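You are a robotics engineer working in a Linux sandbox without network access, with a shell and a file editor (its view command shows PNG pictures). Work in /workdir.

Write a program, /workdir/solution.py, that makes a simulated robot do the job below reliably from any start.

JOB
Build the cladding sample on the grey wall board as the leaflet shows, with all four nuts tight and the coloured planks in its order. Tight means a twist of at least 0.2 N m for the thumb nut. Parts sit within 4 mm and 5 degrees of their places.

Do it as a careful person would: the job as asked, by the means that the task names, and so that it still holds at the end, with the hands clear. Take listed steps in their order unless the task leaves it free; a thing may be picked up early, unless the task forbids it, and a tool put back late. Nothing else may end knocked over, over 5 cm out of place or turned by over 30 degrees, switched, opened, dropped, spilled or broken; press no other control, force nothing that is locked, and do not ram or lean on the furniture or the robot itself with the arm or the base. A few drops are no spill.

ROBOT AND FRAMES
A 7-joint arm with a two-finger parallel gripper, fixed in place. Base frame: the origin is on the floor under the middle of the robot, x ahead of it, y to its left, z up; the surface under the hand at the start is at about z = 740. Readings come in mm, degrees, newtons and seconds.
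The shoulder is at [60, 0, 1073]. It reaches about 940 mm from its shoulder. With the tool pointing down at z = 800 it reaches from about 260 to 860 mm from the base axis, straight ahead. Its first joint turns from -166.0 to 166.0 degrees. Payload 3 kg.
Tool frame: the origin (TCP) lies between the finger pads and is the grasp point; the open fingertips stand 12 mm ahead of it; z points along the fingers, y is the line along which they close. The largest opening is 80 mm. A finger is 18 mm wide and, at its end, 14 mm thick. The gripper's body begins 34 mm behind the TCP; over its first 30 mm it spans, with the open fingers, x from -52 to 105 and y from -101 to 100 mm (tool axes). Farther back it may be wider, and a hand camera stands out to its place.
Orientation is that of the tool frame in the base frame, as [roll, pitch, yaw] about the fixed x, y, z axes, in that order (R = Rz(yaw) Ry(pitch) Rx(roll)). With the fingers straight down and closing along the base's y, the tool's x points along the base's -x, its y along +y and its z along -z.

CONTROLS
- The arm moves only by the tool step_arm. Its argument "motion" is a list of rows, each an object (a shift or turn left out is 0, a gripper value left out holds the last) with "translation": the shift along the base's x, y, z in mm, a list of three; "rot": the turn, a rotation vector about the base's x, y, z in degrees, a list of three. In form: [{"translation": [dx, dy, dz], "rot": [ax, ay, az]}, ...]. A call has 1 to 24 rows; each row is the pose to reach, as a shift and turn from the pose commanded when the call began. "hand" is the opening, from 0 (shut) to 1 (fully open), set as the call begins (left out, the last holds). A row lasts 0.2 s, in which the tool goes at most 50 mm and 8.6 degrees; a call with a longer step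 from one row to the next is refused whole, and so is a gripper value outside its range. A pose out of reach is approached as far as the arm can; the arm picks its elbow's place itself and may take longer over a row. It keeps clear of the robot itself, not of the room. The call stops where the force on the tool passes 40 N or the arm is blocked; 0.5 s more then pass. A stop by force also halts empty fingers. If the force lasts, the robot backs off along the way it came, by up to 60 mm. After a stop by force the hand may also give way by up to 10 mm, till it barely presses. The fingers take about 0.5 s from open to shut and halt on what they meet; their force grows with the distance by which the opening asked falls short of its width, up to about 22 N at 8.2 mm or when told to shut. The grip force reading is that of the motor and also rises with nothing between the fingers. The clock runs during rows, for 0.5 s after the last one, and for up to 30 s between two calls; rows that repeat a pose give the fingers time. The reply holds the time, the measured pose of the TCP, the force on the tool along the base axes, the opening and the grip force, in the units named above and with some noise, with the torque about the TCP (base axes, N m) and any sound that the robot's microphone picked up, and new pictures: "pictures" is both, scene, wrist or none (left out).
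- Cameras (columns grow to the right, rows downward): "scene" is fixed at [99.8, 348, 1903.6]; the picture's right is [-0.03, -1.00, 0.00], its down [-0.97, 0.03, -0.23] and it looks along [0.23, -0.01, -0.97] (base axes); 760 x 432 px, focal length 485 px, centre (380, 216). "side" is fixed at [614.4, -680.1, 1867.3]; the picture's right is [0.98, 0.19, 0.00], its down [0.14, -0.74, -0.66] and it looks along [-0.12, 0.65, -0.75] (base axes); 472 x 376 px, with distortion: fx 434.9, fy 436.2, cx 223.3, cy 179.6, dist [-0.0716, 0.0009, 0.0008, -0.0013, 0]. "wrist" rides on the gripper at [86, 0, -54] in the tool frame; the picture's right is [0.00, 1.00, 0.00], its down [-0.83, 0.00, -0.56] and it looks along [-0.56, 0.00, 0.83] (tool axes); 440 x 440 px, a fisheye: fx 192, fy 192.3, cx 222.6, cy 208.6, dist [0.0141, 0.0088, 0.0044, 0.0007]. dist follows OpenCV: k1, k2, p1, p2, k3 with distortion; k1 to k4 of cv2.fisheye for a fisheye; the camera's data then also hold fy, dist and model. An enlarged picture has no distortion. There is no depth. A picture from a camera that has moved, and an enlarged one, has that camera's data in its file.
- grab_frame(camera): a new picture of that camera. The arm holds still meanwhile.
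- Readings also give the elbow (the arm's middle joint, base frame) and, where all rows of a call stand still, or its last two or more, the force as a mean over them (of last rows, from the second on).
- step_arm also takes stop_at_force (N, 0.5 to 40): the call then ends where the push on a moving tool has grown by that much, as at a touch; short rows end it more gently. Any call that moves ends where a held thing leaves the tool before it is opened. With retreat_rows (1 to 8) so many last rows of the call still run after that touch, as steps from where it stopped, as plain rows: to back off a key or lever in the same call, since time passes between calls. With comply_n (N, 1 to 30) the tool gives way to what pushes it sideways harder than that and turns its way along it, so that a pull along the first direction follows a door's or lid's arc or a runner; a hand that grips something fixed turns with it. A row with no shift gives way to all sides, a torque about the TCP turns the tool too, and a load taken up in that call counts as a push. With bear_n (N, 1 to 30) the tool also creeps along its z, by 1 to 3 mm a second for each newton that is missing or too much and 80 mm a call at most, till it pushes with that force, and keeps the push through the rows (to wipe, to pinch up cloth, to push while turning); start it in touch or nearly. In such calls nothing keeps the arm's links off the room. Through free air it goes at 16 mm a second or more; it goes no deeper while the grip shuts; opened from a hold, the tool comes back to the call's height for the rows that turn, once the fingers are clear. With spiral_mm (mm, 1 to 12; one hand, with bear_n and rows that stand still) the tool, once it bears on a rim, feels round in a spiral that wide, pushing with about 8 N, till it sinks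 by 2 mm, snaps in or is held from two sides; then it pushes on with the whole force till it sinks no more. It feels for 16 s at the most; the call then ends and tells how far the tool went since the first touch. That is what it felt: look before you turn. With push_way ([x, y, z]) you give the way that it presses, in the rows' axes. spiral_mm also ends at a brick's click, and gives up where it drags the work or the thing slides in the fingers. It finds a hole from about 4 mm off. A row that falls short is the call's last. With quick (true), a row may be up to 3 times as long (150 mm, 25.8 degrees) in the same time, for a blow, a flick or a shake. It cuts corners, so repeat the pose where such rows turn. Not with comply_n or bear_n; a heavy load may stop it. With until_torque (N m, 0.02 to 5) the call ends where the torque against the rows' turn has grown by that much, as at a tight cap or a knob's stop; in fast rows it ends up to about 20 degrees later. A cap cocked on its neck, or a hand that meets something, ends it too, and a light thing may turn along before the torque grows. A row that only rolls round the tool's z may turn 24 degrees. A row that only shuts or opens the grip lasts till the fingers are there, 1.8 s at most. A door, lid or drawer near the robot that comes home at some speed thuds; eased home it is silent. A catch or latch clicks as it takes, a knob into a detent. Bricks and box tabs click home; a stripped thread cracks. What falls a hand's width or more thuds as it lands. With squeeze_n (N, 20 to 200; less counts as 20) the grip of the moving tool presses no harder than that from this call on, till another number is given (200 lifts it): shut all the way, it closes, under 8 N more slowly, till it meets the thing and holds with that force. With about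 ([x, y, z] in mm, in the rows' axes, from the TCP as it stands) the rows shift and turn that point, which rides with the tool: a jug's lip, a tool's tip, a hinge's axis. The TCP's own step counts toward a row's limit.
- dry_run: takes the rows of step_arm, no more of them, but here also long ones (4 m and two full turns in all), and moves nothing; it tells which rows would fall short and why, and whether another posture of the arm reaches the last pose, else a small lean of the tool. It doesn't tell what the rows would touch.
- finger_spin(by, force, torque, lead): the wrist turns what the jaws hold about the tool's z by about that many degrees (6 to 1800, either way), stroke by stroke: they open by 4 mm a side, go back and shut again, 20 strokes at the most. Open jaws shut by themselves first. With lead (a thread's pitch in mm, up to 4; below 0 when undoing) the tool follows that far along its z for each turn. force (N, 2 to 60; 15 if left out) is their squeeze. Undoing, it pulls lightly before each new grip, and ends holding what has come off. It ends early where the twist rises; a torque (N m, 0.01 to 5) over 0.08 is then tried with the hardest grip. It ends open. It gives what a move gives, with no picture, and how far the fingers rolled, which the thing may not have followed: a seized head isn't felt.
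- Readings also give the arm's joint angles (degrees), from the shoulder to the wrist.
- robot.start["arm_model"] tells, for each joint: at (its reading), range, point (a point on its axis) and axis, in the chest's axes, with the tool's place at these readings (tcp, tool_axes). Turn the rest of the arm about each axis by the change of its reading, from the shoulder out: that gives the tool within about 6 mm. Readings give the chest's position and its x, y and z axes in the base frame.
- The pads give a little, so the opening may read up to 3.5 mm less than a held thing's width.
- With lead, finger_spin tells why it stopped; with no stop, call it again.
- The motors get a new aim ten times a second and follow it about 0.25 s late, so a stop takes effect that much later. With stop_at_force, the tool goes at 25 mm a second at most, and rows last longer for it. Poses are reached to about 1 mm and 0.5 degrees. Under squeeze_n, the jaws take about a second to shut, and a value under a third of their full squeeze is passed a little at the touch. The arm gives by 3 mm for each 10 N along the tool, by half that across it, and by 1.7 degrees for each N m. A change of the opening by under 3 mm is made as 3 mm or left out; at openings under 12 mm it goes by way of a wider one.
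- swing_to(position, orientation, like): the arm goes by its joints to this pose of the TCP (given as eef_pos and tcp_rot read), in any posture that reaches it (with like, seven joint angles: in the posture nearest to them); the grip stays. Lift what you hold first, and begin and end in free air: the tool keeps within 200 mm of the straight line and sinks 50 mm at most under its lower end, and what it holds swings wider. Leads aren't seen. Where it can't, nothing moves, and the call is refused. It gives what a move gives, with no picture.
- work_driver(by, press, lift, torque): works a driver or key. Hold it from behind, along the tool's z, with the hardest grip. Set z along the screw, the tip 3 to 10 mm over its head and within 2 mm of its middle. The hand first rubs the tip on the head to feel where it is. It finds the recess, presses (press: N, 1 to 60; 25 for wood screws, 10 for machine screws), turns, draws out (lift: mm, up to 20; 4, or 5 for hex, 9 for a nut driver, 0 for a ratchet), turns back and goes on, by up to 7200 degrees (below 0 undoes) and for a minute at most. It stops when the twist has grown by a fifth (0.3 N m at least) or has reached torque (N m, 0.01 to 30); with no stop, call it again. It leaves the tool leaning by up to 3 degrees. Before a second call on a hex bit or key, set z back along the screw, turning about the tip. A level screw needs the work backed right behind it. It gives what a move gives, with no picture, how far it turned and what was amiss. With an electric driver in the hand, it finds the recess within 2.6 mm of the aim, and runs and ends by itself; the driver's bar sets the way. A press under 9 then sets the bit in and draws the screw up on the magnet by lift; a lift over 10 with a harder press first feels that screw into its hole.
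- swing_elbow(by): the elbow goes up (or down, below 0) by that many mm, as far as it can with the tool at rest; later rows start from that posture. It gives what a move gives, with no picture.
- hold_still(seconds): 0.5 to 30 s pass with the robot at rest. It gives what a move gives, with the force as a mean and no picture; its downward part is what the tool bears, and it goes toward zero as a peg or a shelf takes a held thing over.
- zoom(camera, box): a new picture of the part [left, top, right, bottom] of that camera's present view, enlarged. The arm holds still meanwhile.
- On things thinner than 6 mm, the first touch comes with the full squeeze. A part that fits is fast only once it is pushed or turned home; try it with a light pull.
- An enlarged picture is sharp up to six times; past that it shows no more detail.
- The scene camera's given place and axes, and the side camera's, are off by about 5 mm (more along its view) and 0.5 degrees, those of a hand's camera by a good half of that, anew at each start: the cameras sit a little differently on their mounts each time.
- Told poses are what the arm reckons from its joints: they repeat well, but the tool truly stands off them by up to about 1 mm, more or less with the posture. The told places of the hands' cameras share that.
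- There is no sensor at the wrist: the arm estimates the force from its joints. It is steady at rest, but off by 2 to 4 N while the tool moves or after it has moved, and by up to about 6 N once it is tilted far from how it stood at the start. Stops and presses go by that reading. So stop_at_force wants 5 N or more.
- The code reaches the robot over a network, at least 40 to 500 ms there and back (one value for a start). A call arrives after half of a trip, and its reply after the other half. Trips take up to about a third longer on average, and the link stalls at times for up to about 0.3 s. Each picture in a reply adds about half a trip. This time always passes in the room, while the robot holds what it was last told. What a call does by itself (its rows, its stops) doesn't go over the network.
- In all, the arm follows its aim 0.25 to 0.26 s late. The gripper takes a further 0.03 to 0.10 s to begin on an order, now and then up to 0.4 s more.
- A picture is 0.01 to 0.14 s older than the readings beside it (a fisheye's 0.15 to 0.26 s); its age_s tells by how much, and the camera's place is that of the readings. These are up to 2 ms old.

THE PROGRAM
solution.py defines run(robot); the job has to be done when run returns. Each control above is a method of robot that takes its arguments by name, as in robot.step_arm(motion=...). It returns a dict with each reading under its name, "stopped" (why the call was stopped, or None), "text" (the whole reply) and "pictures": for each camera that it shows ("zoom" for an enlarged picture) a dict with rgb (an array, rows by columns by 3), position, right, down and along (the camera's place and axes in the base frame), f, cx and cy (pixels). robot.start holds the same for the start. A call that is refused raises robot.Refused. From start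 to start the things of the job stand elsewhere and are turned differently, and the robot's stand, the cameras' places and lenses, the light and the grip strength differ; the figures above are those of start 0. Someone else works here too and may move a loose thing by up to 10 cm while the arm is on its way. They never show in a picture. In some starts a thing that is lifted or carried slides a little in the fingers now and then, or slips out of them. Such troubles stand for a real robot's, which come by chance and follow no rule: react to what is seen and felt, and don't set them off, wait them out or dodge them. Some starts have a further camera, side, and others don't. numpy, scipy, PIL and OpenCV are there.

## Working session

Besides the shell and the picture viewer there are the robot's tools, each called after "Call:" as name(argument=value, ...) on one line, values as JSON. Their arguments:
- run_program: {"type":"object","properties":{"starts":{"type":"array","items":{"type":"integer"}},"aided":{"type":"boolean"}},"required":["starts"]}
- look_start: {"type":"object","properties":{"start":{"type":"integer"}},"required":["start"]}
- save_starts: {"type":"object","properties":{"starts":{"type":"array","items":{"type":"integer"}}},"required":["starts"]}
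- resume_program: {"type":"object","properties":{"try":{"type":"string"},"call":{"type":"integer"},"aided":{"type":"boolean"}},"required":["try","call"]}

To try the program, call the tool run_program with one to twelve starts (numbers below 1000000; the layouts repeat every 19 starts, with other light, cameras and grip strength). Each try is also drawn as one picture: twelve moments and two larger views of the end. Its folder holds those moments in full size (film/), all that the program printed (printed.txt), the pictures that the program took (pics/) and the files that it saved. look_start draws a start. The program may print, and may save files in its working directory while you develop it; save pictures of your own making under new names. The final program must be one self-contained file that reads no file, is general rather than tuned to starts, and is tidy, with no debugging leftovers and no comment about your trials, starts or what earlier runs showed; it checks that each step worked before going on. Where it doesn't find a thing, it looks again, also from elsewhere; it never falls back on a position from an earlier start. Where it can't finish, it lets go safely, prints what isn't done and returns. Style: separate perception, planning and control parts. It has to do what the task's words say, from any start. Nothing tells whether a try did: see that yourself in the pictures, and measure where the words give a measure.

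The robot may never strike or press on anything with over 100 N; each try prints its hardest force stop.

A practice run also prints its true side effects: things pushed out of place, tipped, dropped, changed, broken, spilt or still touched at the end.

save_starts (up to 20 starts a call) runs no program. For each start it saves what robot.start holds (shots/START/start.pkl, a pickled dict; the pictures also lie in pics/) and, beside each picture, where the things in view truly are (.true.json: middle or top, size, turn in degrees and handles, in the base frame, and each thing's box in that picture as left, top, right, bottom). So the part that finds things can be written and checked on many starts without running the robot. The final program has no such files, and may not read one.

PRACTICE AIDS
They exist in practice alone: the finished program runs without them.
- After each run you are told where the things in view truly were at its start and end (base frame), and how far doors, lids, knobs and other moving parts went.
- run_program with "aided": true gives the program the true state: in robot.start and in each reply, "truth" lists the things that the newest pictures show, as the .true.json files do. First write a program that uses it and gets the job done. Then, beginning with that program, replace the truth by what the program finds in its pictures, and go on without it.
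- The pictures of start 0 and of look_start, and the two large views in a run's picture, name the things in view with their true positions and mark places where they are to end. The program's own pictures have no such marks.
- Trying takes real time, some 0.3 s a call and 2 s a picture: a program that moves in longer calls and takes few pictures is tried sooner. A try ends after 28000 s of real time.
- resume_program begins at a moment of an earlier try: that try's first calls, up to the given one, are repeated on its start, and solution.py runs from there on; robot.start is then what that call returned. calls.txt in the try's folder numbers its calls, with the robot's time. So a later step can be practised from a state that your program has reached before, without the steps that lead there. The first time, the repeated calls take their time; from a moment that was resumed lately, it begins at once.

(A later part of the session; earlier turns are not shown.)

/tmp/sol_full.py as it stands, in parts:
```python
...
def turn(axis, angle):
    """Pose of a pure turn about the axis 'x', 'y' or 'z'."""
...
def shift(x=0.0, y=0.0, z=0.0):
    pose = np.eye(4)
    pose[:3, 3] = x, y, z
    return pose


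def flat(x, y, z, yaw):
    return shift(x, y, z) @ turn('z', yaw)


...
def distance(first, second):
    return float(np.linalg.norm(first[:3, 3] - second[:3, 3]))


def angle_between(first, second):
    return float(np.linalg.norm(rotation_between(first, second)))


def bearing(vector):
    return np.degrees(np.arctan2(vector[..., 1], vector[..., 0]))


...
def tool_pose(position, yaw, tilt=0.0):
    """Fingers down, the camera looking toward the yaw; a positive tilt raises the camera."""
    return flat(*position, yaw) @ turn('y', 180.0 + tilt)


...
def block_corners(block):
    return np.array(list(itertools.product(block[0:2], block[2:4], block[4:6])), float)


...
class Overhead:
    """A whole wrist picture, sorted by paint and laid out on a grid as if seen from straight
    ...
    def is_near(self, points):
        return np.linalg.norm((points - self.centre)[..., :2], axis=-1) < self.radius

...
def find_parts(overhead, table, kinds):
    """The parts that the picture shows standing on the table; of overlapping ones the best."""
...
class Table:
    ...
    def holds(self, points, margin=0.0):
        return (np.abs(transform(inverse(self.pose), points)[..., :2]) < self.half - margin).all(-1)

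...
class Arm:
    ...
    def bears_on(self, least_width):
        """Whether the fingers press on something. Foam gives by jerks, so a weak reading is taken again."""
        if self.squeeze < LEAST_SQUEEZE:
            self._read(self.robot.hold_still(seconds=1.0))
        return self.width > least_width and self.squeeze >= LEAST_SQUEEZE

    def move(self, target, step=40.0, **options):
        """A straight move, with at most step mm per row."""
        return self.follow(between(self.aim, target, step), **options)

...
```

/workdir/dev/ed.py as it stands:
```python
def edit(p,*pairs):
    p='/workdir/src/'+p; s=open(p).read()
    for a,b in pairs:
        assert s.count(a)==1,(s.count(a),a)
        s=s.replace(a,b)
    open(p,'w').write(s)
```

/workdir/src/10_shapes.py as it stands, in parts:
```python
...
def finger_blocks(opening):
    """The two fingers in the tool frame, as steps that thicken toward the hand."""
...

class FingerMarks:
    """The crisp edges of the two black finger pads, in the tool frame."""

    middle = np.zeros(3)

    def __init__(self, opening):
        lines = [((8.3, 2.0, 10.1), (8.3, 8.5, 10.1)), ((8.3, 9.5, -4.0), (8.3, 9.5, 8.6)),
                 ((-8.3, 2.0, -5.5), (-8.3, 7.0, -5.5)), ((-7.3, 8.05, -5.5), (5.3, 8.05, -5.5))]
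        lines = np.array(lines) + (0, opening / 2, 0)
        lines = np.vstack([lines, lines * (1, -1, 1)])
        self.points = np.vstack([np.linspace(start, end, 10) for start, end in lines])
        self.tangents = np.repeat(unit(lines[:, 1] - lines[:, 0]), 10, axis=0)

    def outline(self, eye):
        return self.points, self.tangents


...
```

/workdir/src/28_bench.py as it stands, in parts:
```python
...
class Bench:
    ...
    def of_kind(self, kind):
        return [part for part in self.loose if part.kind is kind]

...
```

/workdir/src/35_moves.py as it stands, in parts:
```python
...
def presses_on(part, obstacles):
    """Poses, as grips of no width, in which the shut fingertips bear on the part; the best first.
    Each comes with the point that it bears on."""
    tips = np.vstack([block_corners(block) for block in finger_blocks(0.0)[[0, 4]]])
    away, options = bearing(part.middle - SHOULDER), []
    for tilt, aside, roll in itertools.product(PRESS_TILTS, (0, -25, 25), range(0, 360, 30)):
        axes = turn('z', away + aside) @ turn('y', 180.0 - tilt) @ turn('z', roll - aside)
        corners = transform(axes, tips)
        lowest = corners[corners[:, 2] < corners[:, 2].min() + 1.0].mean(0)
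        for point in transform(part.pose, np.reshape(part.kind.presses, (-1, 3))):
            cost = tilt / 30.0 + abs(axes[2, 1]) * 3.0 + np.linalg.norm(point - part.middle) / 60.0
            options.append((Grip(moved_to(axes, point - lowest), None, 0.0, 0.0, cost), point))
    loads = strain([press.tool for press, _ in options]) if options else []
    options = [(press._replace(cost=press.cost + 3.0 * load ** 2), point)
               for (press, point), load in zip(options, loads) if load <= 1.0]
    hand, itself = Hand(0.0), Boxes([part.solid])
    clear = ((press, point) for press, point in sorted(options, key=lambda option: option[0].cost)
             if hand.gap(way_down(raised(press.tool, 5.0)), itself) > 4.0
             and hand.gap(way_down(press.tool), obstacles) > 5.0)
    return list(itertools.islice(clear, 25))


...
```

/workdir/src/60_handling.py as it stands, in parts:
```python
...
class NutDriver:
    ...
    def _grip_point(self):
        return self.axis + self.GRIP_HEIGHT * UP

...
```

```bash
cd /workdir; awk 'length>110 {print FILENAME":"FNR": "$0}' src/*.py; echo; awk 'length>100' src/*.py | wc -l; cat src/20_views.py src/25_finding.py
```

```text
src/26_strays.py:161:         ways = [turn('y', 0.0), turn('y', 180.0)] + [turn('z', yaw) @ turn('y', 90.0) for yaw in range(0, 360, 30)]
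src/26_strays.py:185:     poses += [part.pose for whole in wholes[::2] for part in find_parts(Overhead(whole, screens), table, [kind])]
src/26_strays.py:200:     labels, count = ndimage.label(shown & table.holds(overhead.points, 10.0) & overhead.is_near(overhead.points))
src/28_bench.py:98:             ranked = sorted(self.of_kind(kind), key=lambda part: (part.stands, -part.match - 0.2 * (part in seen)))
src/36_rescue.py:24:             tool = flat(*point, bearing(line) - 90.0) @ turn('x', roll) @ turn('y', 180.0 + tilt) @ shift(z=-5.0)
src/36_rescue.py:26:             tips = np.vstack([block_corners(block) for block in finger_blocks(width + 2 * slant + 8.0)[[0, 4]]])
src/60_handling.py:42:             if arm.bears_on(max(width - 4.5, 0.3 * width)) and arm.width < width + (3.0 if part.stands else 8.0):
src/60_handling.py:242:             stopped = arm.move(tool_pose(self._grip_point(), self.last), until_torque=self.TIGHT + 0.06 * firm)
src/70_job.py:92:                 alike = distance(move.grip.tool, former) < 20.0 and angle_between(move.grip.tool, former) < 10.0

77

# ======================================================================================
# Perception: pictures, and fitting a shape's edges to them
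# ======================================================================================

EDGE_BINS = 8


def edge_bins(normals):
    return np.round(bearing(normals) / 180.0 * EDGE_BINS).astype(int) % EDGE_BINS


def told_camera(picture):
    """The camera's pose as the robot tells it."""
    axes = np.column_stack([picture['right'], picture['down'], picture['along']])
    left, _, right = np.linalg.svd(axes)
    pose = shift(*picture['position'])
    pose[:3, :3] = left @ right
    return pose


class Lens:
    """Maps points in a camera's frame to pixels."""

    def __init__(self, picture):
        self.focal = np.array([picture['f'], picture.get('fy', picture['f'])], float)
        self.centre = np.array([picture['cx'], picture['cy']], float) - 0.5
        self.dist = picture.get('dist')
        self.fisheye = picture.get('model') == 'fisheye'
        self.size = np.array(picture['rgb'].shape[1::-1])

    def pixels(self, points):
        side, depth = points[..., :2], points[..., 2:]
        if self.fisheye:
            radius = np.maximum(np.linalg.norm(side, axis=-1, keepdims=True), 1e-9)
            angle = np.arctan2(radius, depth)
            side = side / radius * angle * np.polyval([*self.dist[::-1], 1.0], angle ** 2)
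        else:
            side = side / np.maximum(depth, 1e-3)
            if self.dist is not None:
                square = np.minimum((side ** 2).sum(-1, keepdims=True), 2.0)
                side = side * (1.0 + self.dist[0] * square + self.dist[1] * square ** 2)
        return self.centre + self.focal * side

    def rays(self, pixels):
        """Directions in the camera's frame for pixels of a fisheye."""
        side = (pixels - self.centre) / self.focal
        angle = bent = np.minimum(np.linalg.norm(side, axis=-1, keepdims=True), 1.25)
        for _ in range(4):
            angle = bent / np.polyval([*self.dist[::-1], 1.0], angle ** 2)
        return np.concatenate([unit(side) * np.sin(angle), np.cos(angle)], axis=-1)

    def covers(self, pixels, border=0.0):
        inside = ((pixels >= border) & (pixels <= self.size - 1 - border)).all(-1)
        if self.fisheye:
            inside &= np.linalg.norm(pixels - self.centre, axis=-1) < 0.48 * self.size[0] - border
        return inside


class View:
    """A picture with its camera's pose. Screens are (pose, blocks) that hide what is behind."""

    def __init__(self, picture, camera, screens=(), tool=None):
        self.rgb = np.asarray(picture['rgb'])
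        self.lens = Lens(picture)
        self.camera = camera
        self.screens = list(screens)
        self.tool = tool
        self._responses = {}

    @property
    def eye(self):
        return self.camera[:3, 3]

    def without_screens(self):
        view = copy.copy(self)
        view.screens = []
        return view

    def project(self, points):
        return self.lens.pixels((points - self.eye) @ self.camera[:3, :3])

    def scale(self, point):
        """Pixels per mm at this point, across the line of sight."""
        across = unit(np.cross(point - self.eye, self.camera[:3, 1]))
        return float(np.linalg.norm(self.project(point + across) - self.project(point)))

    def sees(self, points, screens=(), border=3.0):
        seen = self.lens.covers(self.project(points), border)
        for pose, blocks in [*self.screens, *screens]:
            back = inverse(pose)
            seen[seen] = ~blocks_hide(blocks, transform(back, points[seen]),
                                      transform(back, self.eye), grow=0.3)
        return seen

    def normals(self, points, tangents):
        """Pixels of the edge points, and the edges' normals there."""
        pixels = self.project(points)
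        along = unit(self.project(points + 0.05 * tangents) - pixels)
        return pixels, along[:, ::-1] * (-1.0, 1.0)

    @cached_property
    def levels(self):
        return cv2.GaussianBlur(self.rgb.astype(np.float32), (0, 0), 0.7)

    def sample(self, image, pixels):
        pixels = pixels.astype(np.float32)
        return cv2.remap(image, pixels[..., 0], pixels[..., 1], cv2.INTER_LINEAR,
                         borderMode=cv2.BORDER_REPLICATE)

    def at(self, image, points):
        """The image's values at the pixels nearest to the points; zero outside the picture."""
        pixels = np.round(self.project(points)).astype(int)
        inside = ((pixels >= 0) & (pixels < self.lens.size)).all(-1)
        pixels[~inside] = 0
        return image[..., pixels[..., 1], pixels[..., 0]] * inside

    def response(self, reach):
        """For each edge direction, how clearly such an edge lies within reach pixels."""
        if reach not in self._responses:
            smooth = 90.0 * np.log(cv2.GaussianBlur(self.levels, (0, 0), 0.8) + 25.0)
            gx = cv2.Sobel(smooth, cv2.CV_32F, 1, 0) / 8
            gy = cv2.Sobel(smooth, cv2.CV_32F, 0, 1) / 8
            plain, skew = (gx * gx - gy * gy).sum(2), 2 * (gx * gy).sum(2)
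            size = np.hypot(plain, skew) + 1e-6
            strength = size / (size + 9.0)
            kernel = cv2.getStructuringElement(cv2.MORPH_ELLIPSE, (2 * reach + 1,) * 2)
            maps = []
            for angle in np.arange(EDGE_BINS) * 2 * np.pi / EDGE_BINS:
                aligned = np.maximum((plain * np.cos(angle) + skew * np.sin(angle)) / size, 0)
                spread = cv2.dilate((strength * aligned ** 3).astype(np.float32), kernel)
                maps.append(cv2.GaussianBlur(spread, (0, 0), 0.4 + 0.5 * reach))
            self._responses[reach] = np.stack(maps)
        return self._responses[reach]

    def find_edges(self, pixels, normals, reach):
        """For each pixel, the offset along its normal to the best edge, and a weight."""
        steps = np.arange(-reach - 1.0, reach + 1.01, 0.5)
        line = pixels[:, None] + normals[:, None] * steps[:, None]
        along = normals[:, None, ::-1] * (1.0, -1.0)
        profile = sum(self.sample(self.levels, line + k * along) for k in (-1.5, 0, 1.5)) / 3
        slope = np.linalg.norm(profile[:, 2:] - profile[:, :-2], axis=2)
        slope *= 90.0 / (profile.mean((1, 2))[:, None] + 25.0)
        before, here, after = slope[:, :-2], slope[:, 1:-1], slope[:, 2:]
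        steps = steps[2:-2]
        merit = np.where((here >= before) & (here >= after), here, 0.0)
        merit = merit * np.exp(-(steps / reach) ** 2)
        best = np.arange(len(pixels)), merit.argmax(1)
        bend = np.minimum(before[best] - 2 * here[best] + after[best], -1e-6)
        offset = steps[best[1]] + 0.25 * np.clip((before[best] - after[best]) / bend, -2, 2)
        return offset, np.clip((here[best] - 2.0) / 8.0, 0.0, 1.0) * (merit[best] > 0)


Fit = namedtuple('Fit', 'pose support count')
ON_TABLE = (20.0, 20.0, 0.0, 0.0, 0.0, 20.0)


def visible_edges(view, shape, pose, screens=(), most=None):
    """The shape's edge points and tangents (in its own frame) that the view can show."""
    points, tangents = shape.outline(transform(inverse(pose), view.eye))
    seen = view.sees(transform(pose, points), screens)
    points, tangents = points[seen], tangents[seen]
    if most and len(points) > most:
        chosen = np.linspace(0, len(points) - 1, most).astype(int)
        points, tangents = points[chosen], tangents[chosen]
    return points, tangents


def best_shift(view, shape, poses, shifts, step, screens=()):
    """Tries each pose with each shift (a grid of that step); gives the best score and pose."""
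    best = (0.0, poses[0])
    width, height = view.lens.size
    for pose in poses:
        points, tangents = visible_edges(view, shape, pose, screens, most=220)
        if len(points) < 12:
            continue
        points = transform(pose, points)
        bins = edge_bins(view.normals(points, tangents @ pose[:3, :3].T)[1])
        response = view.response(int(np.clip(0.6 * step * view.scale(points.mean(0)), 1, 8)))
        pixels = np.round(view.project(points + shifts[:, None])).astype(int)
        scores = response[bins, np.clip(pixels[..., 1], 0, height - 1),
                          np.clip(pixels[..., 0], 0, width - 1)].mean(1)
        if scores.max() > best[0]:
            best = (float(scores.max()), shift(*shifts[scores.argmax()]) @ pose)
    return best


def grid(span, step, first=(1, 0, 0), second=(0, 1, 0)):
    """Shifts on a square grid spanned by two directions."""
    values = np.arange(-int(span / step), int(span / step) + 1) * step
    return np.array([a * np.asarray(first) + b * np.asarray(second)
                     for a in values for b in values], float)


def edge_targets(view, shape, pose, reach, screens=()):
    """Pairs the shape's edge points with the edges found near them in the picture."""
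    points, tangents = visible_edges(view, shape, pose, screens, most=900)
    if not len(points):
        return points, np.zeros((0, 2)), np.zeros((0, 2)), np.zeros(0)
    pixels, normals = view.normals(transform(pose, points), tangents @ pose[:3, :3].T)
    offsets, weights = view.find_edges(pixels, normals, reach)
    return points, pixels + normals * offsets[:, None], normals, weights


def fit_pose(views, shape, pose, freedom=ON_TABLE, frame=None, screens=(), slack=1.5):
    """Refines a pose that is right to within slack mm. The freedom gives, for the three shifts
    and turns along the frame's axes (the base's if left out), how far each may plausibly go."""
    pivot = moved_to(np.eye(4) if frame is None else frame, transform(pose, shape.middle))
    free = np.flatnonzero(freedom)
    spread = np.array(freedom, float)[free]

    def posed(values):
        full = np.zeros(6)
        full[free] = values
        return pivot @ nudge(full) @ inverse(pivot) @ pose

    def misses(values, targets):
        placed = posed(values)
        return [((view.project(transform(placed, points)) - pixels) * normals).sum(1)
                for view, (points, pixels, normals, _) in zip(views, targets)]

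    def residuals(values, targets):
        weighted = [miss * target[3] for miss, target in zip(misses(values, targets), targets)]
        return np.concatenate(weighted + [values / spread])

    values = np.zeros(len(free))
    widest = np.clip(slack * max(view.scale(pivot[:3, 3]) for view in views), 2.5, 12.0)
    for reach in np.geomspace(widest, 2.5, 4):
        targets = [edge_targets(view, shape, posed(values), reach, screens) for view in views]
        values = least_squares(residuals, values, args=(targets,), loss='cauchy',
                               f_scale=reach / 4, max_nfev=12).x
    near = np.abs(np.concatenate(misses(values, targets))) < 1.5
    weights = np.concatenate([target[3] for target in targets])
    support = float(np.mean(near & (weights > 0.15))) if len(near) else 0.0
    return Fit(posed(values), support, len(near))


def calibrate_camera(views, board):
    """From views of the board with the hand turned different ways: the correction to the hand
    camera's pose (in its own frame), and the board's pose. The views are corrected too."""
    cameras = [view.camera for view in views]
    spread = np.array([4.0, 4.0, 4.0, 0.6, 0.6, 0.6, 20.0, 20.0, 5.0])

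    def apply(values):
        for view, camera in zip(views, cameras):
            view.camera = camera @ nudge(values[:6])
        return board @ flat(values[6], values[7], 0.0, values[8])

    def residuals(values, targets):
        placed = apply(values)
        return np.concatenate([
            ((view.project(transform(placed, points)) - pixels) * normals).sum(1) * weights
            for view, (points, pixels, normals, weights) in zip(views, targets)] + [values / spread])

    values = np.zeros(9)
    for reach in (None, 5.0, 3.0, 2.5):
        placed = apply(values)
        if reach is None:
            guesses = [fit_pose([view], BOARD, locate_near(view, BOARD, placed, 12.0, 2.0)).pose
                       for view in views]
        else:
            guesses = [placed] * len(views)
        targets = [edge_targets(view, BOARD, guess, reach or 2.5)
                   for view, guess in zip(views, guesses)]
        values = least_squares(residuals, values, args=(targets,), loss='cauchy',
                               f_scale=(reach or 8.0) / 4, max_nfev=30).x
    return nudge(values[:6]), apply(values)


def locate_fingers(view, opening):
    """Where the fingers truly are, as a pose in the frame of the tool as it is told."""
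    marks, bare = FingerMarks(opening), view.without_screens()
    shifts = grid(3.6, 0.3, view.tool[:3, 1], view.camera[:3, 1])
    guess = best_shift(bare, marks, [view.tool], shifts, 0.3)[1]
    fit = fit_pose([bare], marks, guess, (2, 2, 1, 0, 0, 1), view.tool, slack=1.0)
    return Fit(inverse(view.tool) @ fit.pose, fit.support, fit.count)


def locate_near(view, shape, pose, span, swing, screens=()):
    """The best match for a shape lying within span mm and swing degrees of the pose."""
    step = max(1.0, span / 8)
    middle = transform(pose, shape.middle)
    count = int(np.ceil(np.radians(swing) * shape.radius / (1.5 * step)))
    poses = [about(middle, turn('z', yaw)) @ pose for yaw in np.linspace(-swing, swing, 2 * count + 1)]
    return best_shift(view, shape, poses, grid(span, step), step, screens)[1]


def locate_in_hand(view, held, opening):
    """Where the held part sits in the tool frame, after it may have slid or swung between the
    fingers."""
    shape, tool = shape_in_grip(held, opening), view.tool
    swings = np.linspace(-30.0, 30.0, 2 * int(shape.radius / 7.0) + 1)
    poses = [tool @ about(5.0 * UP, turn('y', swing)) @ held.pose for swing in swings]
    slid = best_shift(view, shape, poses, grid(14.0, 2.0, tool[:3, 0], tool[:3, 2]), 2.0)[1]
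    fits = [fit_pose([view], shape, guess, (3.0, 0.5, 3.0, 0.0, 5.0, 0.5), tool, slack=2.0)
            for guess in (tool @ held.pose, slid)]
    fit = fits[fits[1].support > fits[0].support + 0.03]
    return fit._replace(pose=inverse(tool) @ fit.pose)


# ======================================================================================
# Perception: colours, and finding things on the table
# ======================================================================================

# Log ratios of red and of blue to green, against the grey of the hand.
TINTS = {'table': (0.20, -0.14), 'grey': (0.0, 0.0), 'blue': (-0.50, 0.52),
         'green': (-0.34, -0.18), 'red': (0.78, -0.15), 'yellow': (0.15, -0.56)}
LEAST_MATCH = 0.5
PALM_PATCH = grid(10.0, 2.0, (0, 3, 0), (0, 0, 0.5)) + (30.0, 0.0, -52.0)


def tint_and_light(levels):
    logs = np.log(levels + 8.0)
    return logs[..., [0, 2]] - logs[..., 1:2], logs.mean(-1)


def soft_step(values):
    return 0.5 + 0.5 * np.tanh(values)


class Overhead:
    """A whole wrist picture, sorted by paint and laid out on a grid as if seen from straight
    above. A layer of it shows rightly what lies at that layer's height over the table."""

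    def __init__(self, view, screens=(), cell=2.0, centre=None, radius=None):
        self.view, self.screens, self.cell = view, list(screens), cell
        self.centre = view.eye if centre is None else centre
        self.radius = radius or 1.35 * (view.eye[2] - TABLE_Z)
        steps = np.arange(-self.radius - 130.0, self.radius + 131.0, cell)
        x, y = np.meshgrid(self.centre[0] + steps, self.centre[1] + steps, indexing='ij')
        self.points = np.dstack([x, y, np.full_like(x, TABLE_Z)])
        self.paints = self._sort_paints()
        self._pixels, self._layers = {}, {}

    def _open_pixels(self):
        """Where the picture shows the table's plane, not hidden by any screen."""
        view = self.view
        pixels = np.dstack(np.meshgrid(*(np.arange(1.5, size, 4.0) for size in view.lens.size)))
        rays = view.lens.rays(pixels).reshape(-1, 3) @ view.camera[:3, :3].T
        ends = view.eye + rays * (TABLE_Z - view.eye[2]) / np.minimum(rays[:, 2:], -0.05)
        seen = (view.sees(ends, self.screens) & (rays[:, 2] < -0.3)).reshape(pixels.shape[:2])
        seen &= view.lens.covers(pixels, 4.0)
        return cv2.resize(seen.astype(np.float32), view.rgb.shape[1::-1]) > 0.9

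    def _sort_paints(self):
        view, seen = self.view, self._open_pixels()
        tint, light = tint_and_light(view.levels)
        tint -= np.median(view.sample(tint, view.project(transform(view.tool, PALM_PATCH))[None])[0], 0)
        misses = np.stack([np.linalg.norm(tint - wanted, axis=2) for wanted in TINTS.values()])
        tablelike = seen & (misses[0] < 0.1)
        if tablelike.any():
            misses[0] = np.linalg.norm(tint - np.median(tint[tablelike], axis=0), axis=2)
        shares = np.exp(-(misses - misses.min(0)) / 0.04)
        paints = dict(zip(TINTS, shares / shares.sum(0)))
        paints['sure table'] = seen & (misses[0] < 0.08)
        light -= np.median(light[paints['sure table'] if paints['sure table'].any() else seen])
        bright = soft_step((light - 0.58) / 0.12)
        paints.update(white=paints['grey'] * bright, black=paints['grey'] * (1.0 - bright), seen=1.0,
                      brass=np.maximum(paints['yellow'], soft_step((light - 0.9) / 0.12)))
        return {name: (share * seen).astype(np.float32) for name, share in paints.items()}

    def layer(self, paint, height=0.0):
        height = 4.0 * round(height / 4.0)
        if height not in self._pixels:
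            self._pixels[height] = self.view.project(self.points + height * UP)
        if (paint, height) not in self._layers:
            self._layers[paint, height] = self.view.sample(self.paints[paint], self._pixels[height])
        return self._layers[paint, height]

    def share(self, paint, points):
        """How much of these points shows the paint."""
        return float(self.view.sample(self.paints[paint], self.view.project(points)[None]).mean())

    def is_near(self, points):
        return np.linalg.norm((points - self.centre)[..., :2], axis=-1) < self.radius

    def matches(self, paint, stencil, table, stride, yaws):
        """Places on the table where the stencil may fit the paint, with score and yaw for each."""
        on_table = table.holds(self.points)
        levels, level_of = np.unique(4.0 * np.round(stencil.inside[:, 2] / 4.0), return_inverse=True)
        layers = [self.layer(paint, level) for level in levels]
        shown = (ndimage.uniform_filter(layers[0], 7) > 0.3) & on_table & self.is_near(self.points)
        places = stride * np.argwhere(shown[::stride, ::stride])
        stack = np.stack(layers + [np.minimum(self.layer(paint), layers[-1])]) * on_table
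        points = np.vstack([stencil.inside, stencil.around])
        border = int(np.linalg.norm(points, axis=1).max() / self.cell) + 2
        stack = np.pad(stack, ((0, 0), (border, border), (border, border)))
        strides = np.array([stack.shape[2], 1])
        starts = (places + border) @ strides
        planes = np.r_[level_of, np.full(len(stencil.around), len(levels))] * stack[0].size
        weights = np.r_[np.full(len(stencil.inside), 1.0 / len(stencil.inside)),
                        np.full(len(stencil.around), -1.0 / len(stencil.around))].astype(np.float32)
        offsets = [np.round(transform(turn('z', yaw), points)[:, :2] / self.cell).astype(int)
                   @ strides + planes for yaw in yaws]
        scores = np.array([stack.take(starts[:, None] + offset) @ weights for offset in offsets])
        return self.points[tuple(places.T)], scores.max(0), yaws[scores.argmax(0)]


Stencil = namedtuple('Stencil', 'rest inside around')


def make_stencil(shape, rest, most=110):
    """Points on the upper and lower faces of a shape resting on the table, and points around it."""
    rest = shift(*-transform(rest, shape.middle)[:2], -transform(rest, shape.corners)[:, 2].min()) @ rest
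    cells = grid(shape.radius + 12.0, 2.0)
    heights = np.arange(1.0, transform(rest, shape.corners)[:, 2].max(), 2.0)
    filled = np.array([shape.fills(transform(inverse(rest), cells + z * UP)) for z in heights])
    covered = filled.any(0).reshape(int(np.sqrt(len(cells))), -1)
    depth = (ndimage.distance_transform_edt(covered) - ndimage.distance_transform_edt(~covered)).ravel()
    faces = heights[filled.argmax(0)], heights[::-1][filled[::-1].argmax(0)]
    inside = np.vstack([(cells + face[:, None] * UP)[depth > 1.5] for face in faces])
    shuffle = np.random.default_rng(0).permutation
    return Stencil(rest, shuffle(inside)[:most], shuffle(cells[np.abs(depth + 3.5) < 1.0])[:most])


@functools.cache
def upright_stencil(kind):
    return make_stencil(kind.shape, np.eye(4))


def refine(view, kind, pose, span, screens=()):
    """The edge fit of a part near the pose, tried either way round if its ends differ."""
    middle = transform(pose, kind.shape.middle)
    swing = 0.0 if kind is NUTS else min(8.0, np.degrees(span / kind.shape.radius))
    poses = [pose] + [about(middle, turn('z', 180.0)) @ pose] * (kind.turns == 1)
    fits = [fit_pose([view], kind.shape, locate_near(view, kind.shape, guess, span, swing, screens),
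                     screens=screens) for guess in poses]
    return max(fits, key=lambda fit: fit.support)


def candidates(overhead, table, kind, stencil):
    """Parts of this kind that both the colours and the edges of the picture speak for."""
    view, stride = overhead.view, 4 if kind is WALL_BOARD else 2
    span = {1: 360.0, 2: 180.0}.get(kind.turns, 0.1)
    yaws = np.arange(0.0, span, np.degrees(3.0 * stride / kind.shape.radius))
    points, scores, yaws = overhead.matches(kind.paint, stencil, table, stride, yaws)
    for _ in range(kind.count + 3):
        if not len(scores) or scores.max() < 0.55:
            return
        index = scores.argmax()
        pose = flat(*points[index], yaws[index])
        fit = refine(view, kind, pose @ stencil.rest, 3.0 * stride, overhead.screens)
        match = float(scores[index] * fit.support)
        if match > LEAST_MATCH and overhead.share('seen', transform(pose, stencil.inside)) > 0.8:
            yield Part(kind, fit.pose, match, view.scale(points[index]))
        offsets = transform(inverse(flat(*points[index], yaws[index])), points)
        scores[(np.abs(offsets) < np.abs(stencil.around).max(0) + 6.0).all(1)] = 0.0


def find_parts(overhead, table, kinds):
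    """The parts that the picture shows standing on the table; of overlapping ones the best."""
    found = []
    options = [part for kind in kinds for part in candidates(overhead, table, kind, upright_stencil(kind))]
    for part in sorted(options, key=lambda part: -part.match):
        if not any(part.overlaps(other) for other in found):
            found.append(part)
    return found


def find_leaflet(overhead, table):
    """The pose of the leaflet, which stands on the table and faces the robot."""
    across = np.linspace(-208.0, 208.0, 27)
    sheet = transform(LEAFLET_LEAN, [(x, y, 0.0) for x in across for y in (5.0, 14.0, 60.0, 120.0)])
    around = np.array([(x, -8.0, 0.0) for x in across] + [(side * 222.0, y, 0.0) for side in (-1, 1)
                                                          for y in np.arange(0.0, 30.0, 4.0)])
    yaws = bearing(table.pose[:3, 0]) + np.arange(-45.0, 45.0, 1.5)
    points, scores, yaws = overhead.matches('white', Stencil(None, sheet, around), table, 2, yaws)
    if not len(scores) or scores.max() < 0.4:
        return None
    pose = flat(*points[scores.argmax()], yaws[scores.argmax()]) @ LEAFLET_LEAN
    return fit_pose([overhead.view], LEAFLET, pose, screens=overhead.screens).pose


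def align_leaflet(view, leaflet):
    """The leaflet's pose, shifted so that its drawing from above lies where the picture has it."""
    light = tint_and_light(view.levels)[1]
    rim = np.array([(x, y, 0.0) for x in (-1, -0.3, 0.3, 1) for y in (-1, -0.3, 0.3, 1)
                    if 1 in (abs(x), abs(y))])
    slips = grid(24.0, 1.0)
    paper, board = (view.sample(light, view.project(transform(
        leaflet, slips[:, None] + DRAWING_MIDDLE + rim * (DRAWING_HALF + step)))) for step in (2.0, -3.0))
    return leaflet @ shift(*slips[np.argmax(paper.mean(1) - board.mean(1) - board.std(1))])


def read_order(view, leaflet):
    """The planks from left to right as the leaflet's drawing from above shows them, or None."""
    patch = grid(3.0, 1.5, (1, 0, 0), (0, 4, 0)) + DRAWING_MIDDLE
    stripes = np.array([patch + (x * DRAWING_HALF[0] / 150.0, 0.0, 0.0) for x in PLANK_PLACES])
    tints, lights = tint_and_light(view.sample(view.levels, view.project(transform(leaflet, stripes))))
    redness, lights = tints[..., 0].mean(1), lights.mean(1)
    green, *plain, red = np.argsort(redness)
    black, white = sorted(plain, key=lambda place: lights[place])
    if min(np.diff(np.sort(redness))[[0, 2]]) < 0.12 or lights[white] < lights[black] + 0.6:
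        return None
    places = {'white': white, 'green': green, 'red': red, 'black': black}
    return sorted(PLANKS, key=lambda kind: places[kind.paint])


@dataclass
class Table:
    """The table top: its frame has y pointing away from the robot. The walls are given by the
    directions, in that frame, of the edges at which they stand."""

    pose: np.ndarray
    half: np.ndarray
    walls: tuple = ((-1, 0), (1, 0), (0, 1))

    def holds(self, points, margin=0.0):
        return (np.abs(transform(inverse(self.pose), points)[..., :2]) < self.half - margin).all(-1)

    def spot(self, x, y, z=0.0):
        """A point over the table, with x and y from -1 to 1 between its edges."""
        return transform(self.pose, (x * self.half[0], y * self.half[1], z))


def find_table(views, footprints=()):
    """The rectangle that the table's colour fills in these whole wrist pictures, together with
    the footprints (tables themselves) of large things that are known to stand on it."""
    overheads = [Overhead(view, cell=5.0, centre=SHOULDER, radius=1200.0) for view in views]
    votes = sum(overhead.layer('sure table') for overhead in overheads)
    looks = sum(overhead.layer('seen') for overhead in overheads)
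    region = ndimage.binary_opening(ndimage.uniform_filter(votes - 0.55 * looks, 3) > 0.05,
                                    iterations=2)
    for footprint in footprints:
        region |= footprint.holds(overheads[0].points)
    labels, count = ndimage.label(ndimage.binary_dilation(region, iterations=8))
    if not count:
        return None
    region &= labels == 1 + np.argmax(ndimage.sum(region, labels, range(1, count + 1)))
    centre, size, yaw = cv2.minAreaRect(overheads[0].points[region][:, :2].astype(np.float32))
    quarters = round(wrap(bearing(np.array(centre) - SHOULDER[:2]) - 90.0 - yaw) / 90.0)
    return Table(flat(*centre, TABLE_Z, yaw + 90.0 * quarters), np.roll(size, quarters) / 2 + 3.0)


def is_open_side(views, table, side):
    """Whether the pictures show the room beyond this end of the table, rather than a plain wall."""
    beyond = np.array([table.spot(side, y, z) for y in np.linspace(-0.9, 0.7, 40)
                       for z in (30.0, 60.0, 90.0)])
    view = min(views, key=lambda view: np.linalg.norm(view.eye - beyond.mean(0)))
    beyond = beyond[view.sees(beyond, border=8.0)]
    if len(beyond) < 60:
        return False
    lights = view.sample(tint_and_light(view.levels)[1], view.project(beyond)[None])
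    return np.ptp(np.percentile(lights, (5, 95))) > 0.6
```

```bash
cd /workdir; python3 - <<'E'
import sys; sys.path.insert(0,'dev')
from ed import edit
edit('26_strays.py',
('''        ways = [turn('y', 0.0), turn('y', 180.0)] + [turn('z', yaw) @ turn('y', 90.0) for yaw in range(0, 360, 30)]
''','''        ways = [np.eye(4), turn('y', 180.0)]
        ways += [turn('z', yaw) @ turn('y', 90.0) for yaw in range(0, 360, 30)]
'''),
('''    poses += [part.pose for whole in wholes[::2] for part in find_parts(Overhead(whole, screens), table, [kind])]
''','''    for whole in wholes[::2]:
        poses += [part.pose for part in find_parts(Overhead(whole, screens), table, [kind])]
'''),
('''    labels, count = ndimage.label(shown & table.holds(overhead.points, 10.0) & overhead.is_near(overhead.points))
''','''    shown &= table.holds(overhead.points, 10.0) & overhead.is_near(overhead.points)
    labels, count = ndimage.label(shown)
'''))
edit('28_bench.py',
('''            ranked = sorted(self.of_kind(kind), key=lambda part: (part.stands, -part.match - 0.2 * (part in seen)))
''','''            ranked = sorted(self.of_kind(kind),
                            key=lambda part: (part.stands, -part.match - 0.2 * (part in seen)))
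'''))
edit('10_shapes.py',
('''class FingerMarks:''','''def fingertip_corners(opening):
    return np.vstack([block_corners(block) for block in finger_blocks(opening)[[0, 4]]])


class FingerMarks:'''))
edit('36_rescue.py',
('''            tool = flat(*point, bearing(line) - 90.0) @ turn('x', roll) @ turn('y', 180.0 + tilt) @ shift(z=-5.0)
''','''            axes = turn('x', roll) @ turn('y', 180.0 + tilt)
            tool = flat(*point, bearing(line) - 90.0) @ axes @ shift(z=-5.0)
'''),
('''            tips = np.vstack([block_corners(block) for block in finger_blocks(width + 2 * slant + 8.0)[[0, 4]]])
''','''            tips = fingertip_corners(width + 2 * slant + 8.0)
'''))
edit('35_moves.py',
('''    tips = np.vstack([block_corners(block) for block in finger_blocks(0.0)[[0, 4]]])
''','''    tips = fingertip_corners(0.0)
'''))
edit('60_handling.py',
('''            if arm.bears_on(max(width - 4.5, 0.3 * width)) and arm.width < width + (3.0 if part.stands else 8.0):
''','''            widest = width + (3.0 if part.stands else 8.0)
            if arm.bears_on(max(width - 4.5, 0.3 * width)) and arm.width < widest:
'''),
('''            stopped = arm.move(tool_pose(self._grip_point(), self.last), until_torque=self.TIGHT + 0.06 * firm)
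''','''            end = tool_pose(self._grip_point(), self.last)
            stopped = arm.move(end, until_torque=self.TIGHT + 0.06 * firm)
'''))
edit('70_job.py',
('''                alike = distance(move.grip.tool, former) < 20.0 and angle_between(move.grip.tool, former) < 10.0
                if alike or looked_twice:
''','''                tool = move.grip.tool
                if looked_twice or (distance(tool, former) < 20.0 and angle_between(tool, former) < 10.0):
'''))
E
python3 dev/build.py; python3 -c "import solution"; python3 -m pyflakes solution.py 2>&1 | head
```

```text
2956 lines; longest 110
python3.13: No module named pyflakes
```

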